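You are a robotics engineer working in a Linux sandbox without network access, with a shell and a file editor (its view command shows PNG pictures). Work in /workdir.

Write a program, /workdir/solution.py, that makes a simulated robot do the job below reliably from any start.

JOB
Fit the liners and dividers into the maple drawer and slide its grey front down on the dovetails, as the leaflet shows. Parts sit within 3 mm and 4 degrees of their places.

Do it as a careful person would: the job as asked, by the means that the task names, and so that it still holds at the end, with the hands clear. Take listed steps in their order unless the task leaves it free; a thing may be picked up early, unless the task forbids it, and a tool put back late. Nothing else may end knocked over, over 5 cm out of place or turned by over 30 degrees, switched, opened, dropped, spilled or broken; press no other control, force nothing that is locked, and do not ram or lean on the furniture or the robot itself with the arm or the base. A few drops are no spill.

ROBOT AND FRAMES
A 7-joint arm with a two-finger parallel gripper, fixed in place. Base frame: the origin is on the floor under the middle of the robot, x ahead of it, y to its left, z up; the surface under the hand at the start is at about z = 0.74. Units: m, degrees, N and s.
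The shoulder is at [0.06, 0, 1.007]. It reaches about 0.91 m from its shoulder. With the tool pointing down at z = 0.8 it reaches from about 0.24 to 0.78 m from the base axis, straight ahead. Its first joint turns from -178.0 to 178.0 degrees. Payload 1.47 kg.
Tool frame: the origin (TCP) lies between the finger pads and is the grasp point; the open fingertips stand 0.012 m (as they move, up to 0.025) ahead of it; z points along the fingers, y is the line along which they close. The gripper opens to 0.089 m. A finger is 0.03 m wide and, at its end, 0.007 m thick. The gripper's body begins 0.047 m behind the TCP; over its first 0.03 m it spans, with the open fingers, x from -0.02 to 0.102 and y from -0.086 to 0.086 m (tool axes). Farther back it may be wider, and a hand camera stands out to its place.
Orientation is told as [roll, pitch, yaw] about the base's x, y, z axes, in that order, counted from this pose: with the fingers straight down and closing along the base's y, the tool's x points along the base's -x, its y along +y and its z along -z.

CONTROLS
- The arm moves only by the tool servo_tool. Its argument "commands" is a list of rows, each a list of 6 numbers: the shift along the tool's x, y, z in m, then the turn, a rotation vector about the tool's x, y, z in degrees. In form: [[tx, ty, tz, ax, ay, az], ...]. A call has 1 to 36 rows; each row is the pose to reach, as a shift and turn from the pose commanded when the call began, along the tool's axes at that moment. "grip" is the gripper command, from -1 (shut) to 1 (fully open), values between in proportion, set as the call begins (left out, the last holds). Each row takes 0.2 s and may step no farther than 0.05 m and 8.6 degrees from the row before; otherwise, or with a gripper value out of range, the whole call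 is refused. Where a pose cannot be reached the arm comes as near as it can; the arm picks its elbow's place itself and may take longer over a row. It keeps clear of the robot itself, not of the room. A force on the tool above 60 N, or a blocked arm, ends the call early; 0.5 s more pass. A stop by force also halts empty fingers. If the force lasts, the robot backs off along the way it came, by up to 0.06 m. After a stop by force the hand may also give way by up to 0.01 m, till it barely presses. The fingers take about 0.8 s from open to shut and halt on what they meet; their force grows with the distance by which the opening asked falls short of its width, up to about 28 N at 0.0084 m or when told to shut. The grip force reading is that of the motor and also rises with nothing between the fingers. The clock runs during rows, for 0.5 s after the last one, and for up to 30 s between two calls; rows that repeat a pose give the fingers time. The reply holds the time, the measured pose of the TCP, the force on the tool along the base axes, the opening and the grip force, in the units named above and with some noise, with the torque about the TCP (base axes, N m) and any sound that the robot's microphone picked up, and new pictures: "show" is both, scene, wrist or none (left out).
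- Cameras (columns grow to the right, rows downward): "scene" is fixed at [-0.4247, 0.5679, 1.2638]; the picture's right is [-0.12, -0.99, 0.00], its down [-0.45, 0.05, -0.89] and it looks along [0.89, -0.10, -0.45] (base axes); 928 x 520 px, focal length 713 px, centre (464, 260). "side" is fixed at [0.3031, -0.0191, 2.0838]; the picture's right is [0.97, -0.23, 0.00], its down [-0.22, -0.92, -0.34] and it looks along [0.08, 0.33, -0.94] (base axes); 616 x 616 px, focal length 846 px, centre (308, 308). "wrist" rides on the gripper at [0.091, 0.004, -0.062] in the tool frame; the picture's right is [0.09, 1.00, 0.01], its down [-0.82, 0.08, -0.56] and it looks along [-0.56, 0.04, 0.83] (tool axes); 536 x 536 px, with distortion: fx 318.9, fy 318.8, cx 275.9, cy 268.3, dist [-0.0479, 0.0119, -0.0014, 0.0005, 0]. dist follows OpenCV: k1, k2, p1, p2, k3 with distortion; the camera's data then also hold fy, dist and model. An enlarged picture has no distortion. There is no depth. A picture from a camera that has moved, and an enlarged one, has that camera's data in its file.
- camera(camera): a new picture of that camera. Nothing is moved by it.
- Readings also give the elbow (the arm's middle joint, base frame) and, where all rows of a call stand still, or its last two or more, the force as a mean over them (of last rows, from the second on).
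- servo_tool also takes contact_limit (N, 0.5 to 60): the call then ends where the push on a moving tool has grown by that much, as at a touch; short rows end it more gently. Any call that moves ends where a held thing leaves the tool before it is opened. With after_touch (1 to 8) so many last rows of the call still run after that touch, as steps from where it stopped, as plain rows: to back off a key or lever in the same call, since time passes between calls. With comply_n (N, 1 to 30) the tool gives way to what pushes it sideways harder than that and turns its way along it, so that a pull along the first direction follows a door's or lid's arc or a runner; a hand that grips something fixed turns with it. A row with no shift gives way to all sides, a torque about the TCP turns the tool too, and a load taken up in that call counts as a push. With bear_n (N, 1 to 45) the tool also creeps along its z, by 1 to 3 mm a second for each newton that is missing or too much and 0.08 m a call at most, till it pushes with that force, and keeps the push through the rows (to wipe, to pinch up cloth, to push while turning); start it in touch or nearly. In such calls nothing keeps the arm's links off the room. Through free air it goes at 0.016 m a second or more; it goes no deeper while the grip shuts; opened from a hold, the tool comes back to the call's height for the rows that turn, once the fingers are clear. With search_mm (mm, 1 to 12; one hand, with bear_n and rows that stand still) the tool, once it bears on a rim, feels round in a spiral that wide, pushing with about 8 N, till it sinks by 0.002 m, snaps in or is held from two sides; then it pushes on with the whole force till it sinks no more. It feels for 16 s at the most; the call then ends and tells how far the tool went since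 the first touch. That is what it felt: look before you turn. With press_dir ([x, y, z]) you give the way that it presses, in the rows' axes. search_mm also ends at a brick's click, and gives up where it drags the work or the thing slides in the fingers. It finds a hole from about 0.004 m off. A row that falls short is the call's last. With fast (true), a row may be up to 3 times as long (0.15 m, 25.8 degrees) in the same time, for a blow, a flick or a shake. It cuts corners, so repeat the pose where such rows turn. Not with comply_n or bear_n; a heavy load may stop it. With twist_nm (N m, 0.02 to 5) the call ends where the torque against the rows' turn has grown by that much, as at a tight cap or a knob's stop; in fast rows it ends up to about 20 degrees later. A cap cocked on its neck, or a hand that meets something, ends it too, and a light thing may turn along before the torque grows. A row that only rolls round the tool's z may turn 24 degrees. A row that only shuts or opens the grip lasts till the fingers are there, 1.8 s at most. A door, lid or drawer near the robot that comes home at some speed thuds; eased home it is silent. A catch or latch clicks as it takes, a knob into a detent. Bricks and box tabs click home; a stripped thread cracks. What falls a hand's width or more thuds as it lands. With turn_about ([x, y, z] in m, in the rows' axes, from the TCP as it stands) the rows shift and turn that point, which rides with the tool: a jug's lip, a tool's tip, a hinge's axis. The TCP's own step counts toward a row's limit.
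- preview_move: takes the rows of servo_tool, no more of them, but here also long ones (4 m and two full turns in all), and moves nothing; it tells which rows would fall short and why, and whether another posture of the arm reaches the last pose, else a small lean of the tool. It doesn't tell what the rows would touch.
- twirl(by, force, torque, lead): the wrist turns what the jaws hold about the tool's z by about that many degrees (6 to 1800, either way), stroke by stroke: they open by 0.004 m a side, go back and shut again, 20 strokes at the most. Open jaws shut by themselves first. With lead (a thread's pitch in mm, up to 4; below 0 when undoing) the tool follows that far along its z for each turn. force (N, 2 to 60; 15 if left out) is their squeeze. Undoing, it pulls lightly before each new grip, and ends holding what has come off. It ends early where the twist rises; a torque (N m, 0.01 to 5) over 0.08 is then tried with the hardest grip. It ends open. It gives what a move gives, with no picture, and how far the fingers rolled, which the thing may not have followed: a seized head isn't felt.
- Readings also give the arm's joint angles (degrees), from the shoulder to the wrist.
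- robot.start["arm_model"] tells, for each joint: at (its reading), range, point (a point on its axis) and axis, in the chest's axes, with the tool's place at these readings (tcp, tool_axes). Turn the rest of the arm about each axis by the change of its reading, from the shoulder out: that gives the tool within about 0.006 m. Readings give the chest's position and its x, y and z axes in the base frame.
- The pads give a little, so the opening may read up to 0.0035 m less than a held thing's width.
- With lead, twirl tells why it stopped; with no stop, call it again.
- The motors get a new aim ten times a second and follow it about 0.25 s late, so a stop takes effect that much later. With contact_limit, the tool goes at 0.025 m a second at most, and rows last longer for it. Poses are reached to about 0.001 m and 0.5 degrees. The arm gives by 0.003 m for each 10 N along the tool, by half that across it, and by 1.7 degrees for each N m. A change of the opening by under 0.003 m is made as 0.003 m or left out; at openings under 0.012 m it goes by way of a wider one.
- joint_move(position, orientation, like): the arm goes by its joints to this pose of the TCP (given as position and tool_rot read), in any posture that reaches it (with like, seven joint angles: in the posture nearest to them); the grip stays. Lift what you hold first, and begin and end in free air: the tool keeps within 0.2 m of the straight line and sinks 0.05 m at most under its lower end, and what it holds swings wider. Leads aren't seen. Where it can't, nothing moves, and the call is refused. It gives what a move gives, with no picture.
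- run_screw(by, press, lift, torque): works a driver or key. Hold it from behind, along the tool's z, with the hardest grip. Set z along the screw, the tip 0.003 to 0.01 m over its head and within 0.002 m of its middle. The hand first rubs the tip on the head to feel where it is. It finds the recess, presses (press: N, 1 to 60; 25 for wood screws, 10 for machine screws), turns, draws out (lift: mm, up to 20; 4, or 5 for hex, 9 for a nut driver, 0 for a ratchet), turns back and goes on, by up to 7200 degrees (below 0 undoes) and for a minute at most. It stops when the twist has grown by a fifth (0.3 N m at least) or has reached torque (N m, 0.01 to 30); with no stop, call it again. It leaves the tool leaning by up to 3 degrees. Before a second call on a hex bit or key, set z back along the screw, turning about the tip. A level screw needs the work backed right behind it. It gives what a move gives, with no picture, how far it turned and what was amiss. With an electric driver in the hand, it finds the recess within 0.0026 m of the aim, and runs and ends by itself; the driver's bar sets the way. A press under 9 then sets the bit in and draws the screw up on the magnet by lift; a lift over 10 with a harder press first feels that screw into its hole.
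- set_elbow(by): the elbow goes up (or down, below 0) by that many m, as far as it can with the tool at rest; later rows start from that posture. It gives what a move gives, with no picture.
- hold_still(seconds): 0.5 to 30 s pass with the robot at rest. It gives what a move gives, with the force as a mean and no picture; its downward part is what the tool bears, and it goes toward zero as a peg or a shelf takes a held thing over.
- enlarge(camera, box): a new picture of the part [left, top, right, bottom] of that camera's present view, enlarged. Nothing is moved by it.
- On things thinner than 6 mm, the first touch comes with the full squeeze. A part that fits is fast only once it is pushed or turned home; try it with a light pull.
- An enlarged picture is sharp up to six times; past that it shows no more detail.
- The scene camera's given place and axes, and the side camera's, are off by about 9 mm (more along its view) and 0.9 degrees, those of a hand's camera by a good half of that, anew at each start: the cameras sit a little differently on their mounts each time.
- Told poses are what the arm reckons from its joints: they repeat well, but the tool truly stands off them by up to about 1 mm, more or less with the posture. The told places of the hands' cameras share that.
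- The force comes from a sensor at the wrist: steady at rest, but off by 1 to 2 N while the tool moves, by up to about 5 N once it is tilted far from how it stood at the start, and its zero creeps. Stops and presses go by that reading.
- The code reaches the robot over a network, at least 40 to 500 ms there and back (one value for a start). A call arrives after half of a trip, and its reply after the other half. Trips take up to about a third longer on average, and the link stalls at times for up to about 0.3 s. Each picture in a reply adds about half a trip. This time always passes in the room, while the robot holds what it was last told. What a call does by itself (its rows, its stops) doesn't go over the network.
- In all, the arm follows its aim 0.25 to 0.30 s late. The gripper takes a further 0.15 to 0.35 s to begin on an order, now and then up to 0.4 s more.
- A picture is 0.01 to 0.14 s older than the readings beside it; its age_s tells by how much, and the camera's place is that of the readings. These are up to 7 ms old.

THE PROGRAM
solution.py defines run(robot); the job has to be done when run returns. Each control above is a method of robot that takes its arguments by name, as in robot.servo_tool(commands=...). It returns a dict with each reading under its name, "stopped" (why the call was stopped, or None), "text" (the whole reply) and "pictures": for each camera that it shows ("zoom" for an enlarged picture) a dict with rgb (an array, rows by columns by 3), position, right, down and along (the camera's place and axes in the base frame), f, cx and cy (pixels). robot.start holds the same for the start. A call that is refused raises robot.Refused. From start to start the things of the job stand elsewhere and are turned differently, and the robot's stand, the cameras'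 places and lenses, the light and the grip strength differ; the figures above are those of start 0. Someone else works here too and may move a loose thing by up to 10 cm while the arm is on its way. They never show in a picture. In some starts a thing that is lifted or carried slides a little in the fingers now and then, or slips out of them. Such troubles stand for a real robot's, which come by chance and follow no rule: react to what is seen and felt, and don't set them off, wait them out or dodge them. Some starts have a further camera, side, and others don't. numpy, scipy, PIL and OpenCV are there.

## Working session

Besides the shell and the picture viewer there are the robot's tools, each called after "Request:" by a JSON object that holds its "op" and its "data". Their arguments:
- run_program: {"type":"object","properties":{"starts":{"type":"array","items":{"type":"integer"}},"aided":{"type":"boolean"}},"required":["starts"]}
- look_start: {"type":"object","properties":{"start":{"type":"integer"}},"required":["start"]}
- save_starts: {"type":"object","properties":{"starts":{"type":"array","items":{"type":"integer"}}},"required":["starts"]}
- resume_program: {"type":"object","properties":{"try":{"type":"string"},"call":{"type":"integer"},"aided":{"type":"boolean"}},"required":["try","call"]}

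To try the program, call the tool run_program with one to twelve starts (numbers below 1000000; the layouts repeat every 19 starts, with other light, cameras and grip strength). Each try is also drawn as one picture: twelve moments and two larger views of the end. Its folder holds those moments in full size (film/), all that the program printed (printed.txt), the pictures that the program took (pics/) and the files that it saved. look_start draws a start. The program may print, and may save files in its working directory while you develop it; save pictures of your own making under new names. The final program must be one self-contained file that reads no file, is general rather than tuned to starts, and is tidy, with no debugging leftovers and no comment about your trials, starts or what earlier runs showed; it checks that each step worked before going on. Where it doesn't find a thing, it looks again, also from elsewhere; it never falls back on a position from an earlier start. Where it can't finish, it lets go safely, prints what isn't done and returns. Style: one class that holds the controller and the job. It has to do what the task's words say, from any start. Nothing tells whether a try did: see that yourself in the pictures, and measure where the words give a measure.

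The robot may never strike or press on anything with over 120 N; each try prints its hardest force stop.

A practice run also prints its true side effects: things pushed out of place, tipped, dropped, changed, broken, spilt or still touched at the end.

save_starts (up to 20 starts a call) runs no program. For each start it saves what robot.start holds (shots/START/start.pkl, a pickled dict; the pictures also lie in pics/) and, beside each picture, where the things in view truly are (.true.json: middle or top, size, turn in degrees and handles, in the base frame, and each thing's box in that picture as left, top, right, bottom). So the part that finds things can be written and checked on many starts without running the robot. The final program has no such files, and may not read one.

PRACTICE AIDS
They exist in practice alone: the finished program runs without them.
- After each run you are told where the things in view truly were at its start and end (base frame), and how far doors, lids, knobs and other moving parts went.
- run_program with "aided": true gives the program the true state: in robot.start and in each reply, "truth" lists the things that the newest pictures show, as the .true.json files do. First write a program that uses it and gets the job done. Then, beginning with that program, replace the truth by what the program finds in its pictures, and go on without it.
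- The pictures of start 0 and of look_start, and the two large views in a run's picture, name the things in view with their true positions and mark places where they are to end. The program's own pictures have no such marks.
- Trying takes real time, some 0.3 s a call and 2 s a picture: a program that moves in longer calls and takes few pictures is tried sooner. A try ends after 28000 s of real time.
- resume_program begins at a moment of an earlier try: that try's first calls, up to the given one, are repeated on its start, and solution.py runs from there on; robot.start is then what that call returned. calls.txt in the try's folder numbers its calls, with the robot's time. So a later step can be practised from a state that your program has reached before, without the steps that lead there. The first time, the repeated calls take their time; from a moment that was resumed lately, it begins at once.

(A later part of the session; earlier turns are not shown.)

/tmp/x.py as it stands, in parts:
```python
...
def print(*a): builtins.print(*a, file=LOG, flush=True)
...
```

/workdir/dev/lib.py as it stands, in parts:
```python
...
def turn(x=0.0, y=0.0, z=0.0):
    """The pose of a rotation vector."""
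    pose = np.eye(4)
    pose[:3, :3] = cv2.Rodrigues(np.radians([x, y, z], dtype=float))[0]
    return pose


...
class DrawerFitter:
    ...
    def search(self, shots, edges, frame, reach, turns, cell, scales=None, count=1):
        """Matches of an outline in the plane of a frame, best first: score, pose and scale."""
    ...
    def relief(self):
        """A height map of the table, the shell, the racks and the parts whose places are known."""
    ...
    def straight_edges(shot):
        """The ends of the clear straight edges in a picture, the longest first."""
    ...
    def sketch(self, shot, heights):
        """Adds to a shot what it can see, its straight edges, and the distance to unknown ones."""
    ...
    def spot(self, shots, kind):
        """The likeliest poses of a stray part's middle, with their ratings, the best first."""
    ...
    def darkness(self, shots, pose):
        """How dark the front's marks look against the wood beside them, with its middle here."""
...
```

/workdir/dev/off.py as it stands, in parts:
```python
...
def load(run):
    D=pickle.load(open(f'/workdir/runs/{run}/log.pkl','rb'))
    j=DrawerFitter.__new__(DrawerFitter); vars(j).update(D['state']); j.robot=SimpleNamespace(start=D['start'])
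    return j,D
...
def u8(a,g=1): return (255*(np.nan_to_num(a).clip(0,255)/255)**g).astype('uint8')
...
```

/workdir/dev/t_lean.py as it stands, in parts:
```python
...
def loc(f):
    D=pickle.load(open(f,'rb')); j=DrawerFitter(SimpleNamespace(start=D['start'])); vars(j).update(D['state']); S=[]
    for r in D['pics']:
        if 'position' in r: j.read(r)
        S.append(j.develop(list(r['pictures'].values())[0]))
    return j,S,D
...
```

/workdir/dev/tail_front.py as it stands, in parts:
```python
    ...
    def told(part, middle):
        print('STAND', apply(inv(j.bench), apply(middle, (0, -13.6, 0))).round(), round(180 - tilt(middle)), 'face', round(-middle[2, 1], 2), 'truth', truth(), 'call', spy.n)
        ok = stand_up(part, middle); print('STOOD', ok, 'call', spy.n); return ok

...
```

Request:
{"op": "run_program", "data": {"starts": [0,1,2,3,4,5,7,9,10,12,14,16], "aided": true}}

```text
start 0: the program ran to its end; ended at 1453 s after 573 calls; force stops 0; side effects: w drawer front on the floor; picture: runs/035_start0/film.png
truly, at the start (base frame, m): open drawer shell middle [0.403, 0.441, 0.772], turned -40.0 degrees; grey drawer front middle [0.19, 0.721, 0.798], turned -139.0 degrees; side liner middle [0.595, 0.251, 0.771], turned -139.0 degrees; end liner middle [0.255, 0.645, 0.771], turned 41.0 degrees; side liner middle [0.307, 0.585, 0.771], turned -139.0 degrees; end liner middle [0.577, 0.29, 0.771], turned -139.0 degrees; long divider middle [0.543, 0.311, 0.771], turned 41.0 degrees; long divider middle [0.229, 0.675, 0.771], turned -139.0 degrees; long divider middle [0.621, 0.221, 0.771], turned -139.0 degrees; cross divider middle [0.281, 0.615, 0.771], turned -139.0 degrees; short divider middle [0.558,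 0.101, 0.771], turned 41.0 degrees; short divider middle [0.616, 0.152, 0.771], turned 38.0 degrees; short divider middle [0.685, 0.211, 0.771], turned 41.0 degrees; short divider middle [0.749, 0.266, 0.771], turned 41.0 degrees; drawer leaflet middle [0.631, 0.621, 0.873], turned -45.0 degrees; black lead plug middle [0.724, 0.08, 0.746], turned -66.0 degrees
truly, at the end (base frame, m): open drawer shell middle [0.401, 0.44, 0.772], turned -40.0 degrees; grey drawer front middle [-0.164, 0.606, 0.023], turned -158.0 degrees; side liner middle [0.315, 0.519, 0.775], turned -130.0 degrees; end liner middle [0.472, 0.525, 0.775], turned 140.0 degrees; side liner middle [0.494, 0.369, 0.775], turned 50.0 degrees; end liner middle [0.336, 0.363, 0.775], turned -40.0 degrees; long divider middle [0.359, 0.482, 0.775], turned 50.0 degrees; long divider middle [0.449, 0.407, 0.775], turned 50.0 degrees; long divider middle [0.404, 0.445, 0.775], turned 50.0 degrees; cross divider middle [0.437, 0.484, 0.775], turned -40.0 degrees; short divider middle [0.427, 0.426, 0.775], turned -40.0 degrees; short divider middle [0.349, 0.424, 0.775], turned 140.0 degrees; short divider middle [0.337, 0.501, 0.775], turned 140.0 degrees; short divider middle [0.438, 0.35, 0.775], turned -40.0 degrees; black lead plug middle [0.758, 0.077, 0.746], turned -40.0 degrees; black lead plug middle [0.724, 0.08, 0.746], turned -66.0 degrees
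END 573 1452.7 12 [([-344.0, 497.0, -772.0], 59)]

start 1: the program ran to its end; ended at 2135 s after 834 calls; force stops 0; side effects: w drawer front on the floor; w drawer front was dropped, not set down; picture: runs/035_start1/film.png
truly, at the start (base frame, m): open drawer shell middle [0.387, 0.347, 0.764], turned -61.0 degrees; grey drawer front middle [0.184, 0.631, 0.789], turned -143.0 degrees; side liner middle [0.286, 0.497, 0.763], turned 37.0 degrees; end liner middle [0.241, 0.556, 0.763], turned 37.0 degrees; side liner middle [0.263, 0.527, 0.763], turned 37.0 degrees; end liner middle [0.219, 0.586, 0.763], turned 37.0 degrees; long divider middle [0.578, 0.112, 0.763], turned 37.0 degrees; long divider middle [0.533, 0.171, 0.763], turned 37.0 degrees; long divider middle [0.556, 0.141, 0.763], turned 37.0 degrees; cross divider middle [0.511, 0.2, 0.763], turned 37.0 degrees; short divider middle [0.512, 0.004, 0.763], turned 37.0 degrees; short divider middle [0.575, 0.051, 0.763], turned 37.0 degrees; short divider middle [0.638, 0.099, 0.763], turned 37.0 degrees; short divider middle [0.7, 0.146, 0.763], turned 37.0 degrees; drawer leaflet middle [0.6, 0.517, 0.867], turned -59.0 degrees
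truly, at the end (base frame, m): open drawer shell middle [0.387, 0.345, 0.764], turned -61.0 degrees; grey drawer front middle [-0.082, 0.473, 0.016], turned -98.0 degrees; side liner middle [0.338, 0.443, 0.767], turned -151.0 degrees; end liner middle [0.304, 0.3, 0.767], turned -61.0 degrees; side liner middle [0.443, 0.251, 0.767], turned 29.0 degrees; end liner middle [0.478, 0.395, 0.767], turned 119.0 degrees; long divider middle [0.416, 0.3, 0.767], turned 29.0 degrees; long divider middle [0.365, 0.395, 0.767], turned 28.0 degrees; long divider middle [0.39, 0.347, 0.767], turned 29.0 degrees; cross divider middle [0.433, 0.371, 0.767], turned 119.0 degrees; short divider middle [0.388, 0.253, 0.767], turned 118.0 degrees; short divider middle [0.404, 0.324, 0.767], turned 119.0 degrees; short divider middle [0.335, 0.349, 0.767], turned 118.0 degrees; short divider middle [0.352, 0.419, 0.767], turned 119.0 degrees; black lead middle [0.628, -0.105, 0.737]; black lead plug middle [0.675, -0.026, 0.74], turned -67.0 degrees
END 834 2093.3 12 [([-326.0, 384.0, -770.0], 90)]

start 2: the program ran to its end; ended at 2360 s after 938 calls; force stops 0; side effects: none; picture: runs/035_start2/film.png
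truly, at the start (base frame, m): open drawer shell middle [0.36, 0.17, 0.763], turned 17.0 degrees; grey drawer front middle [0.326, 0.522, 0.788], turned -168.0 degrees; side liner middle [0.361, 0.354, 0.762], turned 12.0 degrees; end liner middle [0.345, 0.428, 0.762], turned 12.0 degrees; side liner middle [0.338, 0.465, 0.762], turned 12.0 degrees; end liner middle [0.353, 0.391, 0.762], turned 12.0 degrees; long divider middle [0.436, -0.008, 0.762], turned 12.0 degrees; long divider middle [0.444, -0.045, 0.762], turned 12.0 degrees; long divider middle [0.452, -0.082, 0.762], turned 12.0 degrees; cross divider middle [0.459, -0.118, 0.762], turned 12.0 degrees; short divider middle [0.352, -0.189, 0.762], turned 12.0 degrees; short divider middle [0.43, -0.173, 0.762], turned 12.0 degrees; short divider middle [0.508, -0.156, 0.762], turned 12.0 degrees; short divider middle [0.587, -0.14, 0.762], turned 12.0 degrees; black lead plug middle [0.556, -0.262, 0.739], turned -83.0 degrees; black lead middle [0.418, -0.306, 0.735]
truly, at the end (base frame, m): open drawer shell middle [0.363, 0.173, 0.763], turned 17.0 degrees; grey drawer front middle [0.337, 0.412, 0.761], turned -6.0 degrees; side liner middle [0.256, 0.145, 0.766], turned -73.0 degrees; end liner middle [0.333, 0.274, 0.766], turned -163.0 degrees; side liner middle [0.468, 0.21, 0.766], turned 107.0 degrees; end liner middle [0.392, 0.081, 0.766], turned 17.0 degrees; long divider middle [0.416, 0.193, 0.766], turned 107.0 degrees; long divider middle [0.363, 0.177, 0.766], turned 107.0 degrees; long divider middle [0.309, 0.162, 0.766], turned 107.0 degrees; cross divider middle [0.348, 0.224, 0.766], turned 17.0 degrees; short divider middle [0.456, 0.155, 0.766], turned -163.0 degrees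; short divider middle [0.389, 0.186, 0.766], turned -163.0 degrees; short divider middle [0.351, 0.123, 0.766], turned 16.0 degrees; short divider middle [0.283, 0.154, 0.766], turned -163.0 degrees; black lead middle [0.418, -0.306, 0.735]; black lead plug middle [0.556, -0.262, 0.739], turned -83.0 degrees
END 938 2335.8 12 [([20.0, 302.0, 18.0], 0), ([3.0, 237.0, -24.0], 104)]

start 3: the program ran to its end; ended at 1927 s after 800 calls; force stops 0; side effects: none; picture: runs/035_start3/film.png
truly, at the start (base frame, m): open drawer shell middle [0.411, 0.283, 0.767], turned 99.0 degrees; grey drawer front middle [0.36, 0.619, 0.792], turned -165.0 degrees; side liner middle [0.376, 0.562, 0.766], turned 15.0 degrees; end liner middle [0.53, -0.015, 0.766], turned -165.0 degrees; side liner middle [0.386, 0.525, 0.766], turned -165.0 degrees; end liner middle [0.5, 0.096, 0.766], turned -165.0 degrees; long divider middle [0.405, 0.451, 0.766], turned -165.0 degrees; long divider middle [0.395, 0.488, 0.766], turned -165.0 degrees; long divider middle [0.51, 0.059, 0.766], turned 15.0 degrees; cross divider middle [0.52, 0.022, 0.766], turned -165.0 degrees; short divider middle [0.425, -0.093, 0.766], turned 15.0 degrees; short divider middle [0.503, -0.072, 0.766], turned 15.0 degrees; short divider middle [0.582, -0.051, 0.766], turned 15.0 degrees; short divider middle [0.656, -0.031, 0.766], turned 17.0 degrees; black lead middle [0.478, -0.207, 0.738]; black lead plug middle [0.593, -0.21, 0.742], turned -102.0 degrees
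truly, at the end (base frame, m): open drawer shell middle [0.411, 0.282, 0.767], turned 99.0 degrees; grey drawer front middle [0.42, 0.513, 0.764], turned -173.0 degrees; side liner middle [0.389, 0.393, 0.769], turned -171.0 degrees; end liner middle [0.508, 0.297, 0.769], turned 99.0 degrees; side liner middle [0.425, 0.169, 0.769], turned 9.0 degrees; end liner middle [0.305, 0.265, 0.769], turned -81.0 degrees; long divider middle [0.416, 0.225, 0.769], turned -171.0 degrees; long divider middle [0.408, 0.281, 0.769], turned -171.0 degrees; long divider middle [0.399, 0.337, 0.769], turned -171.0 degrees; cross divider middle [0.358, 0.273, 0.769], turned -81.0 degrees; short divider middle [0.444, 0.373, 0.769], turned -80.0 degrees; short divider middle [0.404, 0.309, 0.769], turned 99.0 degrees; short divider middle [0.461, 0.261, 0.769], turned 99.0 degrees; short divider middle [0.421, 0.197, 0.769], turned 99.0 degrees; black lead middle [0.478, -0.207, 0.738]; black lead plug middle [0.593, -0.21, 0.742], turned -102.0 degrees
END 800 1904.7 12 [([49.0, 219.0, -25.0], 90)]

start 4: the program ran to its end; ended at 1571 s after 664 calls; force stops 0; side effects: none; picture: runs/035_start4/film.png
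truly, at the start (base frame, m): open drawer shell middle [0.357, 0.48, 0.774], turned -29.0 degrees; grey drawer front middle [0.081, 0.7, 0.8], turned -123.0 degrees; side liner middle [0.222, 0.598, 0.773], turned 56.0 degrees; end liner middle [0.158, 0.641, 0.773], turned 56.0 degrees; side liner middle [0.19, 0.62, 0.773], turned 56.0 degrees; end liner middle [0.126, 0.662, 0.773], turned 56.0 degrees; long divider middle [0.528, 0.395, 0.773], turned 56.0 degrees; long divider middle [0.56, 0.374, 0.773], turned 56.0 degrees; long divider middle [0.592, 0.353, 0.773], turned 56.0 degrees; cross divider middle [0.624, 0.331, 0.773], turned 56.0 degrees; short divider middle [0.596, 0.204, 0.773], turned 56.0 degrees; short divider middle [0.641, 0.272, 0.773], turned 56.0 degrees; short divider middle [0.686, 0.339, 0.773], turned 56.0 degrees; short divider middle [0.731, 0.407, 0.773], turned 56.0 degrees
truly, at the end (base frame, m): open drawer shell middle [0.358, 0.48, 0.774], turned -29.0 degrees; grey drawer front middle [0.093, 0.684, 0.815], turned -126.0 degrees; side liner middle [0.261, 0.539, 0.777], turned -119.0 degrees; end liner middle [0.31, 0.394, 0.777], turned -29.0 degrees; side liner middle [0.459, 0.43, 0.777], turned 61.0 degrees; end liner middle [0.41, 0.573, 0.777], turned 151.0 degrees; long divider middle [0.311, 0.512, 0.777], turned 61.0 degrees; long divider middle [0.36, 0.484, 0.777], turned 61.0 degrees; long divider middle [0.41, 0.457, 0.777], turned 61.0 degrees; cross divider middle [0.384, 0.528, 0.777], turned -29.0 degrees; short divider middle [0.311, 0.455, 0.777], turned -29.0 degrees; short divider middle [0.287, 0.525, 0.777], turned 151.0 degrees; short divider middle [0.385, 0.471, 0.777], turned -28.0 degrees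; short divider middle [0.41, 0.4, 0.777], turned -29.0 degrees; black lead middle [0.795, 0.139, 0.748]; black lead plug middle [0.841, 0.224, 0.75], turned -5.0 degrees
END 664 1500.1 12 [([-4.0, 333.0, 18.0], 0)]

start 5: the program ran to its end; ended at 1360 s after 631 calls; force stops 0; side effects: none; picture: runs/035_start5/film.png
truly, at the start (base frame, m): open drawer shell middle [0.416, 0.03, 0.773], turned -84.0 degrees; grey drawer front middle [0.413, 0.393, 0.797], turned -172.0 degrees; side liner middle [0.436, 0.225, 0.772], turned 8.0 degrees; end liner middle [0.426, 0.299, 0.772], turned 8.0 degrees; side liner middle [0.431, 0.262, 0.772], turned 8.0 degrees; end liner middle [0.421, 0.336, 0.772], turned 8.0 degrees; long divider middle [0.485, -0.143, 0.772], turned 8.0 degrees; long divider middle [0.49, -0.18, 0.772], turned 8.0 degrees; long divider middle [0.495, -0.217, 0.772], turned 8.0 degrees; cross divider middle [0.5, -0.254, 0.772], turned 8.0 degrees; short divider middle [0.389, -0.316, 0.772], turned 8.0 degrees; short divider middle [0.468, -0.305, 0.772], turned 8.0 degrees; short divider middle [0.546, -0.295, 0.772], turned 8.0 degrees; short divider middle [0.618, -0.285, 0.772], turned 7.0 degrees; drawer leaflet middle [0.704, 0.107, 0.875], turned -79.0 degrees
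truly, at the end (base frame, m): open drawer shell middle [0.416, 0.029, 0.773], turned -84.0 degrees; grey drawer front middle [0.283, 0.015, 0.792], turned -84.0 degrees; side liner middle [0.432, -0.079, 0.775], turned 6.0 degrees; end liner middle [0.321, 0.019, 0.775], turned -84.0 degrees; side liner middle [0.409, 0.139, 0.775], turned -174.0 degrees; end liner middle [0.519, 0.039, 0.775], turned 96.0 degrees; long divider middle [0.426, -0.025, 0.775], turned 6.0 degrees; long divider middle [0.415, 0.084, 0.775], turned 6.0 degrees; long divider middle [0.421, 0.029, 0.775], turned 6.0 degrees; cross divider middle [0.468, 0.034, 0.775], turned -84.0 degrees; short divider middle [0.381, -0.057, 0.775], turned 96.0 degrees; short divider middle [0.423, 0.002, 0.775], turned -85.0 degrees; short divider middle [0.37, 0.051, 0.775], turned 96.0 degrees; short divider middle [0.412, 0.111, 0.775], turned 96.0 degrees; drawer leaflet middle [0.704, 0.107, 0.875], turned -79.0 degrees
END 631 1359.5 13 [([-43.0, 235.0, 18.0], 0), ([8.0, 315.0, 18.0], 0)]

start 7: the program ran to its end; ended at 2492 s after 920 calls; force stops 0; side effects: w drawer front on the floor; picture: runs/035_start7/film.png
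truly, at the start (base frame, m): open drawer shell middle [0.484, 0.008, 0.779], turned -111.0 degrees; grey drawer front middle [0.538, 0.369, 0.805], turned 171.0 degrees; side liner middle [0.51, 0.198, 0.778], turned -9.0 degrees; end liner middle [0.523, 0.274, 0.778], turned -9.0 degrees; side liner middle [0.516, 0.236, 0.778], turned -9.0 degrees; end liner middle [0.529, 0.311, 0.778], turned -9.0 degrees; long divider middle [0.451, -0.165, 0.778], turned -9.0 degrees; long divider middle [0.445, -0.202, 0.778], turned -9.0 degrees; long divider middle [0.439, -0.24, 0.778], turned -9.0 degrees; cross divider middle [0.433, -0.278, 0.778], turned -9.0 degrees; short divider middle [0.305, -0.305, 0.778], turned -9.0 degrees; short divider middle [0.385, -0.318, 0.778], turned -9.0 degrees; short divider middle [0.465, -0.331, 0.778], turned -9.0 degrees; short divider middle [0.539, -0.344, 0.778], turned -10.0 degrees; black lead middle [0.315, -0.459, 0.751]; black lead plug middle [0.43, -0.438, 0.755], turned -94.0 degrees
truly, at the end (base frame, m): open drawer shell middle [0.486, 0.005, 0.779], turned -111.0 degrees; grey drawer front middle [0.364, 0.029, 0.051], turned -25.0 degrees; side liner middle [0.531, 0.109, 0.782], turned 159.0 degrees; end liner middle [0.395, 0.04, 0.782], turned -111.0 degrees; side liner middle [0.45, -0.101, 0.782], turned -21.0 degrees; end liner middle [0.585, -0.033, 0.782], turned 69.0 degrees; long divider middle [0.491, 0.003, 0.782], turned -21.0 degrees; long divider middle [0.47, -0.049, 0.782], turned -21.0 degrees; long divider middle [0.511, 0.056, 0.782], turned -21.0 degrees; cross divider middle [0.537, -0.014, 0.782], turned 69.0 degrees; short divider middle [0.414, -0.057, 0.782], turned -111.0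 degrees; short divider middle [0.481, -0.023, 0.782], turned 68.0 degrees; short divider middle [0.455, 0.047, 0.782], turned 69.0 degrees; short divider middle [0.521, 0.082, 0.782], turned 69.0 degrees
END 920 2491.7 12 [([-40.0, 353.0, 18.0], 0), ([-151.0, 5.0, -751.0], 94)]

start 9: the program ran to its end; ended at 1717 s after 685 calls; force stops 0; side effects: none; picture: runs/035_start9/film.png
truly, at the start (base frame, m): open drawer shell middle [0.453, 0.035, 0.767], turned 87.0 degrees; grey drawer front middle [0.474, 0.384, 0.793], turned -180.0 degrees; side liner middle [0.474, 0.324, 0.766], turned 0.0 degrees; end liner middle [0.475, -0.157, 0.766], turned 0.0 degrees; side liner middle [0.474, 0.245, 0.766], turned 0.0 degrees; end liner middle [0.476, -0.276, 0.766], turned -180.0 degrees; long divider middle [0.474, 0.205, 0.766], turned 0.0 degrees; long divider middle [0.476, -0.197, 0.766], turned 0.0 degrees; long divider middle [0.474, 0.284, 0.766], turned 0.0 degrees; cross divider middle [0.476, -0.236, 0.766], turned -180.0 degrees; short divider middle [0.351, -0.325, 0.766], turned 0.0 degrees; short divider middle [0.435, -0.325, 0.766], turned 0.0 degrees; short divider middle [0.518, -0.325, 0.766], turned 0.0 degrees; short divider middle [0.602, -0.325, 0.766], turned 0.0 degrees; black lead plug middle [0.456, -0.44, 0.741], turned -61.0 degrees; black lead middle [0.389, -0.533, 0.738]
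truly, at the end (base frame, m): open drawer shell middle [0.45, 0.036, 0.767], turned 88.0 degrees; grey drawer front middle [0.632, 0.073, 0.758], turned -91.0 degrees; side liner middle [0.45, 0.152, 0.77], turned 178.0 degrees; end liner middle [0.551, 0.031, 0.77], turned 88.0 degrees; side liner middle [0.442, -0.081, 0.77], turned -2.0 degrees; end liner middle [0.341, 0.04, 0.77], turned -92.0 degrees; long divider middle [0.448, 0.094, 0.77], turned 178.0 degrees; long divider middle [0.446, 0.036, 0.77], turned 178.0 degrees; long divider middle [0.444, -0.022, 0.77], turned 178.0 degrees; cross divider middle [0.395, 0.038, 0.77], turned -92.0 degrees; short divider middle [0.5, 0.122, 0.77], turned 88.0 degrees; short divider middle [0.447, 0.065, 0.77], turned 88.0 degrees; short divider middle [0.497, 0.004, 0.77], turned 88.0 degrees; short divider middle [0.443, -0.051, 0.77], turned -92.0 degrees
END 685 1716.7 12 [([159.0, 37.0, -32.0], 90)]

start 10: the program ran to its end; ended at 1698 s after 684 calls; force stops 0; side effects: w drawer front on the floor; picture: runs/035_start10/film.png
truly, at the start (base frame, m): open drawer shell middle [0.447, 0.253, 0.778], turned 98.0 degrees; grey drawer front middle [0.436, 0.597, 0.803], turned -167.0 degrees; side liner middle [0.476, 0.426, 0.777], turned 13.0 degrees; end liner middle [0.468, 0.464, 0.777], turned 13.0 degrees; side liner middle [0.56, 0.07, 0.777], turned -167.0 degrees; end liner middle [0.587, -0.043, 0.777], turned -167.0 degrees; long divider middle [0.459, 0.502, 0.777], turned -167.0 degrees; long divider middle [0.45, 0.539, 0.777], turned -167.0 degrees; long divider middle [0.578, -0.005, 0.777], turned 13.0 degrees; cross divider middle [0.569, 0.033, 0.777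], turned 13.0 degrees; short divider middle [0.479, -0.118, 0.777], turned 13.0 degrees; short divider middle [0.555, -0.099, 0.777], turned 12.0 degrees; short divider middle [0.639, -0.08, 0.777], turned 13.0 degrees; short divider middle [0.719, -0.061, 0.777], turned 13.0 degrees
truly, at the end (base frame, m): open drawer shell middle [0.448, 0.251, 0.778], turned 98.0 degrees; grey drawer front middle [0.08, 0.576, 0.029], turned -144.0 degrees; side liner middle [0.46, 0.138, 0.781], turned 8.0 degrees; end liner middle [0.546, 0.266, 0.781], turned 98.0 degrees; side liner middle [0.427, 0.364, 0.781], turned -172.0 degrees; end liner middle [0.341, 0.236, 0.781], turned -82.0 degrees; long divider middle [0.452, 0.194, 0.781], turned -172.0 degrees; long divider middle [0.436, 0.308, 0.781], turned -172.0 degrees; long divider middle [0.444, 0.251, 0.781], turned -172.0 degrees; cross divider middle [0.394, 0.243, 0.781], turned 98.0 degrees; short divider middle [0.482, 0.343, 0.781], turned 99.0 degrees; short divider middle [0.44, 0.28, 0.781], turned 98.0 degrees; short divider middle [0.498, 0.229, 0.781], turned 99.0 degrees; short divider middle [0.456, 0.166, 0.781], turned 98.0 degrees; black lead middle [0.538, -0.204, 0.749]; black lead plug middle [0.652, -0.179, 0.753], turned -93.0 degrees
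END 684 1697.7 12 [([-299.0, 402.0, -771.0], 121)]

start 12: the program ran to its end; ended at 2086 s after 808 calls; force stops 0; side effects: none; picture: runs/035_start12/film.png
truly, at the start (base frame, m): open drawer shell middle [0.399, 0.118, 0.766], turned -77.0 degrees; grey drawer front middle [0.33, 0.482, 0.793], turned -166.0 degrees; side liner middle [0.374, 0.307, 0.765], turned 14.0 degrees; end liner middle [0.364, 0.346, 0.765], turned -166.0 degrees; side liner middle [0.355, 0.384, 0.765], turned -166.0 degrees; end liner middle [0.345, 0.423, 0.765], turned 14.0 degrees; long divider middle [0.463, -0.043, 0.765], turned 14.0 degrees; long divider middle [0.473, -0.081, 0.765], turned 14.0 degrees; long divider middle [0.482, -0.12, 0.765], turned 14.0 degrees; cross divider middle [0.492, -0.158, 0.765], turned 14.0 degrees; short divider middle [0.382, -0.238, 0.765], turned 14.0 degrees; short divider middle [0.464, -0.217, 0.765], turned 14.0 degrees; short divider middle [0.546, -0.196, 0.765], turned 14.0 degrees; short divider middle [0.628, -0.175, 0.765], turned 14.0 degrees; drawer leaflet middle [0.69, 0.129, 0.867], turned -81.0 degrees
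truly, at the end (base frame, m): open drawer shell middle [0.399, 0.118, 0.766], turned -77.0 degrees; grey drawer front middle [0.262, 0.316, 0.776], turned -162.0 degrees; side liner middle [0.43, 0.005, 0.769], turned 13.0 degrees; end liner middle [0.3, 0.095, 0.769], turned -77.0 degrees; side liner middle [0.377, 0.233, 0.769], turned -167.0 degrees; end liner middle [0.507, 0.143, 0.769], turned 103.0 degrees; long divider middle [0.417, 0.061, 0.769], turned 13.0 degrees; long divider middle [0.404, 0.119, 0.769], turned 13.0 degrees; long divider middle [0.39, 0.176, 0.769], turned 13.0 degrees; cross divider middle [0.454, 0.13, 0.769], turned 103.0 degrees; short divider middle [0.373, 0.021, 0.769], turned -77.0 degrees; short divider middle [0.411, 0.089, 0.769], turned 103.0 degrees; short divider middle [0.347, 0.136, 0.769], turned -77.0 degrees; short divider middle [0.384, 0.205, 0.769], turned 103.0 degrees; black lead plug middle [0.535, -0.321, 0.74], turned -88.0 degrees; black lead plug middle [0.572, -0.401, 0.74], turned -64.0 degrees
END 808 2085.5 12 [([-105.0, 227.0, -12.0], 128)]

start 14: the program ran to its end; ended at 1671 s after 601 calls; force stops 0; side effects: w drawer front on the floor; picture: runs/035_start14/film.png
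truly, at the start (base frame, m): open drawer shell middle [0.488, 0.245, 0.765], turned -76.0 degrees; grey drawer front middle [0.423, 0.606, 0.789], turned -168.0 degrees; side liner middle [0.562, -0.032, 0.764], turned 12.0 degrees; end liner middle [0.459, 0.44, 0.764], turned 12.0 degrees; side liner middle [0.436, 0.55, 0.764], turned 12.0 degrees; end liner middle [0.554, 0.004, 0.764], turned 12.0 degrees; long divider middle [0.444, 0.513, 0.764], turned 12.0 degrees; long divider middle [0.546, 0.041, 0.764], turned 12.0 degrees; long divider middle [0.538, 0.077, 0.764], turned 12.0 degrees; cross divider middle [0.451, 0.477, 0.764], turned 12.0 degrees; short divider middle [0.456, -0.103, 0.764], turned 12.0 degrees; short divider middle [0.534, -0.086, 0.764], turned 12.0 degrees; short divider middle [0.611, -0.069, 0.764], turned 12.0 degrees; short divider middle [0.689, -0.052, 0.764], turned 12.0 degrees; drawer leaflet middle [0.752, 0.333, 0.867], turned -81.0 degrees
truly, at the end (base frame, m): open drawer shell middle [0.487, 0.245, 0.765], turned -76.0 degrees; grey drawer front middle [0.336, 1.346, 0.016], turned 63.0 degrees; side liner middle [0.464, 0.352, 0.767], turned -166.0 degrees; end liner middle [0.588, 0.27, 0.767], turned 104.0 degrees; side liner middle [0.518, 0.138, 0.767], turned 14.0 degrees; end liner middle [0.394, 0.222, 0.767], turned -76.0 degrees; long divider middle [0.504, 0.192, 0.767], turned 14.0 degrees; long divider middle [0.491, 0.246, 0.767], turned 14.0 degrees; long divider middle [0.477, 0.3, 0.767], turned 14.0 degrees; cross divider middle [0.538, 0.258, 0.767], turned 104.0 degrees; short divider middle [0.463, 0.154, 0.767], turned -76.0 degrees; short divider middle [0.497, 0.22, 0.767], turned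 104.0 degrees; short divider middle [0.437, 0.261, 0.767], turned 104.0 degrees; short divider middle [0.471, 0.326, 0.767], turned 104.0 degrees; black lead plug middle [0.657, -0.167, 0.741], turned -55.0 degrees; black lead plug middle [0.647, -0.286, 0.741], turned -48.0 degrees
END 601 1671.0 12 [([57.0, 1108.0, -771.0], 59)]

start 16: the program ran to its end; ended at 1558 s after 657 calls; force stops 0; side effects: none; picture: runs/035_start16/film.png
truly, at the start (base frame, m): open drawer shell middle [0.42, -0.03, 0.768], turned 171.0 degrees; grey drawer front middle [0.532, 0.336, 0.794], turned 167.0 degrees; side liner middle [0.408, -0.191, 0.767], turned -13.0 degrees; end liner middle [0.507, 0.196, 0.767], turned 167.0 degrees; side liner middle [0.398, -0.23, 0.767], turned -13.0 degrees; end liner middle [0.38, -0.307, 0.767], turned 167.0 degrees; long divider middle [0.509, 0.238, 0.767], turned -13.0 degrees; long divider middle [0.49, 0.161, 0.767], turned 167.0 degrees; long divider middle [0.389, -0.268, 0.767], turned -13.0 degrees; cross divider middle [0.518, 0.276, 0.767], turned 167.0 degrees; short divider middle [0.246, -0.326, 0.767], turned -13.0 degrees; short divider middle [0.328, -0.346, 0.767], turned -13.0 degrees; short divider middle [0.41, -0.365, 0.767], turned -13.0 degrees; short divider middle [0.492, -0.384, 0.767], turned -13.0 degrees; drawer leaflet middle [0.701, -0.051, 0.869], turned -103.0 degrees
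truly, at the end (base frame, m): open drawer shell middle [0.42, -0.03, 0.768], turned 171.0 degrees; grey drawer front middle [0.506, 0.168, 0.782], turned 179.0 degrees; side liner middle [0.303, -0.016, 0.771], turned -99.0 degrees; end liner middle [0.402, -0.14, 0.771], turned -9.0 degrees; side liner middle [0.535, -0.052, 0.771], turned 81.0 degrees; end liner middle [0.435, 0.07, 0.771], turned 171.0 degrees; long divider middle [0.419, -0.035, 0.771], turned -99.0 degrees; long divider middle [0.477, -0.043, 0.771], turned -99.0 degrees; long divider middle [0.361, -0.025, 0.771], turned -99.0 degrees; cross divider middle [0.411, -0.085, 0.771], turned 171.0 degrees; short divider middle [0.341, 0.03, 0.771], turned -9.0 degrees; short divider middle [0.39, -0.03, 0.771], turned -9.0 degrees; short divider middle [0.456, 0.012, 0.771], turned -9.0 degrees; short divider middle [0.506, -0.048, 0.771], turned -9.0 degrees; black lead plug middle [0.357, -0.567, 0.742], turned -108.0 degrees; black lead plug middle [0.339, -0.479, 0.742], turned -109.0 degrees
END 657 1558.2 12 [([15.0, 217.0, -10.0], 90)]
```

```bash
cd /workdir; cp final_034.py solution.py; for s in 2 3 4 9 12 16; do echo "== $s"; sed -n '/^DROP/,$p' runs/035_start$s/log.txt | grep -E "DROP|STAND|STOOD|CARR|marks|examine|approach|nudge|Stop|Starting" | cut -c1-130 | head -24; done
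```

```text
== 2
DROP start ([20.0, 302.0, 18.0], 0) call 477
Starting over with the front: dropped.
 examine 0.57 [ 21.26 288.73  16.92   0.64 179.91  -0.41] call 512
 marks [-0.06, 2.85, -0.08, 1.31]
 examine 0.54 [ 20.94 288.5   17.05  -0.43   0.04 179.65] call 537
 marks [2.56, -0.06, 1.05, -0.08]
STAND [ 21. 302.  17.] 0 face -0.0 truth ([20.0, 302.0, 18.0], 0) call 677
 approach 0 36 18 short 0.0 [  55.    22.3    4.2  107.7   -2.2   50.4 -131.4] call 683
CARRY width 18.4 to [ 16. 320.   2.] 0
CARRIED ([16.0, 321.0, 3.0], 0)
STOOD True call 700
DROP start ([3.0, 237.0, -24.0], 104) call 722
Starting over with the front: dropped.
 examine 0.6 [  2.27 232.58 -12.6  -76.79  11.8  -14.98] call 757
 marks [0.2, 2.98, -0.0, 0.12]
 examine 0.6 [  2.12 232.62 -12.47 -76.58  11.73 -14.9 ] call 782
 marks [0.16, 3.04, -0.0, 0.13]
 examine 0.59 [  1.99 232.59 -12.89 -76.7   11.66 -15.13] call 806
 marks [0.18, 2.9, -0.0, 0.13]
STAND [  3. 235. -26.] 103 face -0.98 truth ([3.0, 237.0, -24.0], 104) call 934
STOOD False call 934
STAND [  3. 235. -26.] 103 face -0.98 truth ([3.0, 237.0, -24.0], 104) call 936
STOOD False call 936
STAND [  3. 235. -26.] 103 face -0.98 truth ([3.0, 237.0, -24.0], 104) call 938
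== 3
DROP mid ([49.0, 219.0, -25.0], 90) call 616
Starting over with the front: dropped.
REFUSED run/run/assemble/retrieve/hunt/examine/views/go_to_see/swing joint_move it found no way there; nothing moved
REFUSED run/run/assemble/retrieve/hunt/examine/views/go_to_see/swing joint_move it found no way there; nothing moved
REFUSED run/run/assemble/retrieve/hunt/examine/views/go_to_see/swing joint_move it found no way there; nothing moved
REFUSED run/run/assemble/retrieve/hunt/examine/views/go_to_see/swing joint_move it found no way there; nothing moved
REFUSED run/run/assemble/retrieve/hunt/examine/views/go_to_see/swing joint_move it found no way there; nothing moved
REFUSED run/run/assemble/retrieve/hunt/examine/views/go_to_see/swing joint_move it found no way there; nothing moved
 examine 0.58 [115.18 386.58  16.47  23.87   8.85   1.59] call 761
 marks [0.0, -0.01, -0.02, -0.0]
STAND [115. 374.  11.] 25 face -0.41 truth ([49.0, 219.0, -25.0], 90) call 800
STOOD False call 800
Stopped: the front has fallen and could not be stood up again.
== 4
DROP start ([-4.0, 333.0, 18.0], 0) call 422
Starting over with the front: dropped.
 examine 0.4 [-42.83 376.79  -2.15  37.49   2.46  -1.66] call 470
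 marks [-0.14, 0.23, 0.51, 0.08]
REFUSED run/run/assemble/retrieve/hunt/examine/views/go_to_see/swing joint_move it found no way there; nothing moved
REFUSED run/run/assemble/retrieve/hunt/examine/views/go_to_see/swing joint_move it found no way there; nothing moved
REFUSED run/run/assemble/retrieve/hunt/examine/views/go_to_see/swing joint_move it found no way there; nothing moved
REFUSED run/run/assemble/retrieve/hunt/examine/views/go_to_see/swing joint_move it found no way there; nothing moved
REFUSED run/run/assemble/retrieve/hunt/examine/views/go_to_see/swing joint_move it found no way there; nothing moved
REFUSED run/run/assemble/retrieve/hunt/examine/views/go_to_see/swing joint_move it found no way there; nothing moved
 examine 0.59 [ -54.8   516.11   62.64   12.05 -140.54  -37.71] call 508
 marks [0.03, -0.0, 0.0, 0.0]
REFUSED run/run/assemble/retrieve/hunt/examine/views/go_to_see/swing joint_move it found no way there; nothing moved
REFUSED run/run/assemble/retrieve/hunt/examine/views/go_to_see/swing joint_move it found no way there; nothing moved
REFUSED run/run/assemble/retrieve/hunt/examine/views/go_to_see/swing joint_move it found no way there; nothing moved
 examine 0.59 [ 56.1  470.58   2.63  34.17   2.07   0.31] call 533
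 marks [0.0, 0.22, 0.07, 0.07]
REFUSED run/run/assemble/retrieve/hunt/examine/views/go_to_see/swing joint_move it found no way there; nothing moved
REFUSED run/run/assemble/retrieve/hunt/examine/views/go_to_see/swing joint_move it found no way there; nothing moved
REFUSED run/run/assemble/retrieve/hunt/examine/views/go_to_see/swing joint_move it found no way there; nothing moved
REFUSED run/run/assemble/retrieve/hunt/examine/views/go_to_see/swing joint_move it found no way there; nothing moved
REFUSED run/run/assemble/retrieve/hunt/examine/views/go_to_see/swing joint_move it found no way there; nothing moved
REFUSED run/run/assemble/retrieve/hunt/examine/views/go_to_see/swing joint_move it found no way there; nothing moved
 examine 0.58 [  75.47  438.88   71.94  -95.43   41.26 -117.95] call 545
== 9
DROP mid ([159.0, 37.0, -32.0], 90) call 495
Starting over with the front: dropped.
 examine 0.49 [118.53 386.54   6.7   32.02  -4.64  -1.05] call 672
 marks [0.04, 0.0, 0.02, 0.0]
Stopped: the front has fallen and could not be stood up again.
== 12
DROP mid ([-105.0, 227.0, -12.0], 128) call 475
Starting over with the front: dropped.
 examine 0.55 [-108.29  235.19   -1.03 -127.52   -6.1    -6.09] call 510
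 marks [0.01, -0.05, 0.0, 0.87]
 examine 0.71 [-106.91  234.86   -1.51    7.86   75.95 -157.29] call 535
 marks [-0.14, 4.31, -0.19, 0.01]
STAND [-105.  226.  -12.] 128 face -0.78 truth ([-105.0, 227.0, -12.0], 128) call 537
 nudge [-2. 45.] call 537
STOOD True call 569
 examine 0.74 [-114.31  234.42   -2.42    7.51   75.78 -156.46] call 604
 marks [0.09, 4.17, 0.09, -0.0]
STAND [-113.  226.  -13.] 128 face -0.78 truth ([-112.0, 226.0, -13.0], 128) call 606
STOOD False call 606
 examine 0.74 [-113.93  234.62   -2.26 -127.88   -7.18   -5.9 ] call 630
 marks [0.02, -0.01, 0.02, 4.05]
STAND [-112.  226.  -13.] 128 face -0.78 truth ([-112.0, 226.0, -13.0], 128) call 632
STOOD False call 632
 examine 0.75 [-114.05  234.72   -2.62    7.34   76.29 -156.33] call 656
 marks [0.04, 4.13, 0.03, 0.02]
STAND [-112.  226.  -13.] 128 face -0.78 truth ([-112.0, 226.0, -13.0], 128) call 658
STOOD False call 658
 examine 0.75 [-114.09  234.43   -2.28 -128.16   -7.38   -6.  ] call 695
 marks [0.14, -0.0, 0.14, 4.18]
STAND [-112.  226.  -13.] 128 face -0.78 truth ([-112.0, 226.0, -13.0], 128) call 697
== 16
DROP mid ([15.0, 217.0, -10.0], 90) call 450
Starting over with the front: dropped.
 examine 0.5 [  14.57  216.69  -24.65  -13.25  120.39 -121.74] call 484
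 marks [2.2, 0.01, 1.82, 0.06]
 examine 0.5 [  14.31  216.76  -24.89  -13.1   120.66 -121.51] call 509
 marks [1.85, 0.04, 1.4, 0.06]
 examine 0.51 [  14.65  216.78  -24.98  -13.19  120.33 -121.92] call 534
 marks [2.12, 0.01, 1.73, 0.05]
Stopped: the front has fallen and could not be stood up again.
```

```bash
cd /workdir/dev; mkdir -p ../fronts; cat > getfronts.py <<'E'
from off import *
for f in sorted(glob.glob(f'/workdir/runs/{sys.argv[1]}_*/log.pkl')):
    run=f.split('/')[-2]; f=open(f,'rb'); st=pickle.load(f); n=0; cur=None; T=None; k=0
    st['pictures']={'wrist':st['pictures']['wrist']}
    def flush():
        global cur,k
        if cur and cur['pics']: pickle.dump(cur,open(f'/workdir/fronts/{run}_{cur["n"]:04d}_{cur["kind"]}.pkl','wb')); k+=1
        cur=None
    while True:
        try: t,c,kw,r,s=pickle.load(f)
        except Exception: break
        T=next((x for x in (r or {}).get('truth',[]) if 'front' in x['name']),T)
        if 'hunt' in t and 'views' in t and s['parts'][-1].astray and sum(p.seat is not None for p in s['parts'])==12:
            kind='near' if 'examine' in t else 'far'
            if cur and (cur['kind']!=kind or len(cur['pics'])==8): flush()
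            if cur is None: cur=dict(start=st,state=s,pics=[],truth=T,n=n,kind=kind)
            if r and r.get('pictures'): cur['pics'].append(r)
        else: flush()
        n+=1
    print(run,k,end='; ')
E
python3 getfronts.py 035; cat > t_fspot.py <<'E'
from t_lean import *
import re,lib; lib.print=lambda *a:None
for f in [f for f in sorted(glob.glob('/workdir/fronts/*.pkl')) if re.search(sys.argv[1],f)]:
    j,S,D=loc(f); c=1000*np.array(D['truth']['centre']); eye=np.mean([s.told[:3,3] for s in S],0); d=norm((eye-c)[:2])
    if len(sys.argv)<3 and (d>170 or c[2]<500): continue
    if D['kind']=='near': S=S[1::2]
    G=j.spot(S,'front'); fl=turn(),turn(x=180),turn(y=180),turn(z=180)
    R=[(s,norm(p[:3,3]-c),max(j.darkness(S,p@x) for x in fl)/len(S)) for s,p in G]
    good=[r for r in R if r[1]<22][:1]; bad=[r for r in R if r[1]>40]
    print(f.split('start')[1][:-4],'d%.0f'%d,'good',*['%.2f e%.0f k%.2f'%r for r in good],'| bad',*['%.2f k%.2f'%(r[0],r[2]) for r in bad[:1]+sorted(bad,key=lambda r:-r[2])[:1]],flush=True)
E
(timeout 500 python3 t_fspot.py 'start(3|4|9)_' > /tmp/o1 & timeout 500 python3 t_fspot.py 'start(2|16|12)_0(4|5|7[0-6])' > /tmp/o2; wait); cat /tmp/o1 /tmp/o2
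```

```text
035_start0 14; 035_start1 30; 035_start10 16; 035_start12 21; 035_start14 15; 035_start16 15; 035_start2 31; 035_start3 14; 035_start4 18; 035_start5 4; 035_start7 31; 035_start9 14; 3_0638_far d136 good 0.37 e12 k0.05 | bad 0.34 k-0.01 0.29 k0.10
3_0674_far d66 good 0.42 e21 k0.02 | bad 0.37 k0.02 0.33 k0.06
3_0698_far d148 good 0.42 e2 k0.20 | bad 0.39 k0.01 0.36 k0.04
3_0748_near d94 good 0.40 e16 k-0.01 | bad 0.58 k0.00 0.35 k0.15
4_0432_far d53 good 0.43 e16 k0.04 | bad 0.34 k0.06 0.30 k0.06
4_0444_far d106 good 0.45 e15 k0.26 | bad 0.35 k0.01 0.30 k0.08
4_0457_near d14 good | bad 0.40 k0.13 0.25 k0.18
4_0470_far d113 good 0.26 e14 k0.05 | bad 0.41 k0.01 0.31 k0.09
4_0482_far d145 good 0.40 e16 k0.46 | bad 0.45 k0.02 0.36 k0.09
4_0495_near d111 good | bad 0.59 k0.02 0.47 k0.10
4_0508_far d120 good | bad 0.53 k-0.02 0.33 k0.08
4_0520_near d69 good 0.40 e18 k0.04 | bad 0.60 k0.03 0.52 k0.12
4_0536_near d168 good | bad
9_0505_far d141 good | bad 0.37 k0.00 0.34 k0.08
9_0517_far d145 good | bad 0.41 k-0.00 0.30 k0.12
9_0542_far d86 good | bad 0.42 k0.00 0.32 k0.14
12_0485_far d168 good | bad 0.46 k0.16 0.36 k0.23
12_0510_far d138 good 0.49 e14 k0.19 | bad 0.37 k0.09 0.33 k0.17
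12_0523_near d9 good 0.71 e13 k1.08 | bad 0.39 k-0.00 0.32 k0.06
12_0580_far d31 good 0.68 e13 k0.75 | bad 0.43 k0.08 0.37 k0.20
12_0592_near d8 good 0.74 e14 k1.04 | bad
12_0709_near d9 good 0.75 e13 k1.04 | bad 0.40 k0.04 0.34 k0.06
16_0460_far d39 good 0.46 e15 k0.57 | bad 0.38 k0.01 0.33 k0.13
16_0472_near d0 good 0.50 e15 k0.55 | bad 0.37 k0.00 0.33 k0.22
16_0484_far d118 good 0.47 e18 k0.48 | bad 0.34 k0.04 0.34 k0.07
16_0496_near d1 good 0.50 e15 k0.46 | bad 0.37 k0.00 0.34 k0.18
16_0509_far d92 good 0.52 e15 k0.78 | bad 0.32 k0.07 0.32 k0.07
16_0521_near d1 good 0.51 e15 k0.53 | bad 0.36 k0.09 0.34 k0.11
16_0534_far d164 good 0.43 e20 k0.45 | bad 0.38 k0.03 0.38 k0.03
16_0546_far d147 good 0.37 e19 k0.44 | bad 0.34 k0.19 0.34 k0.19
2_0487_far d106 good 0.53 e16 k0.24 | bad
2_0499_near d12 good 0.57 e13 k0.71 | bad 0.41 k0.04 0.33 k0.09
2_0512_far d77 good 0.50 e13 k0.31 | bad 0.43 k0.01 0.39 k0.09
2_0524_near d13 good 0.54 e13 k0.64 | bad 0.42 k0.01 0.42 k0.11
2_0537_far d115 good 0.38 e14 k0.22 | bad 0.42 k0.00 0.33 k0.09
2_0574_far d164 good | bad 0.42 k0.06 0.33 k0.09
2_0732_far d13 good 0.53 e12 k0.65 | bad
2_0744_near d3 good 0.60 e12 k0.75 | bad 0.40 k0.00 0.34 k0.04
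2_0757_far d93 good 0.49 e12 k0.44 | bad 0.34 k0.02 0.32 k0.10
2_0769_near d3 good 0.60 e12 k0.76 | bad 0.40 k0.00 0.34 k0.03
```

```bash
cd /workdir/dev; cat > v_f.py <<'E'
from t_lean import *
rows=[]
for n in sys.argv[1:]:
    j,S,D=loc(glob.glob(f'/workdir/fronts/*start{n}*')[0]); H=j.relief(); row=[]
    for s in (S[0],S[3],S[4]):
        j.sketch(s,H); im=u8(s.image).copy()
        for a,b in j.straight_edges(s): cv2.line(im,*np.round([a,b]).astype(int).tolist(),(255,0,0),1)
        row.append(cv2.resize(im,(440,440),interpolation=cv2.INTER_AREA))
    rows.append(np.hstack(row))
cv2.imwrite('/tmp/a.png',np.vstack(rows)[...,::-1])
E
python3 v_f.py 3_0674 9_0542 16_0472
```

```text
(no output)
```

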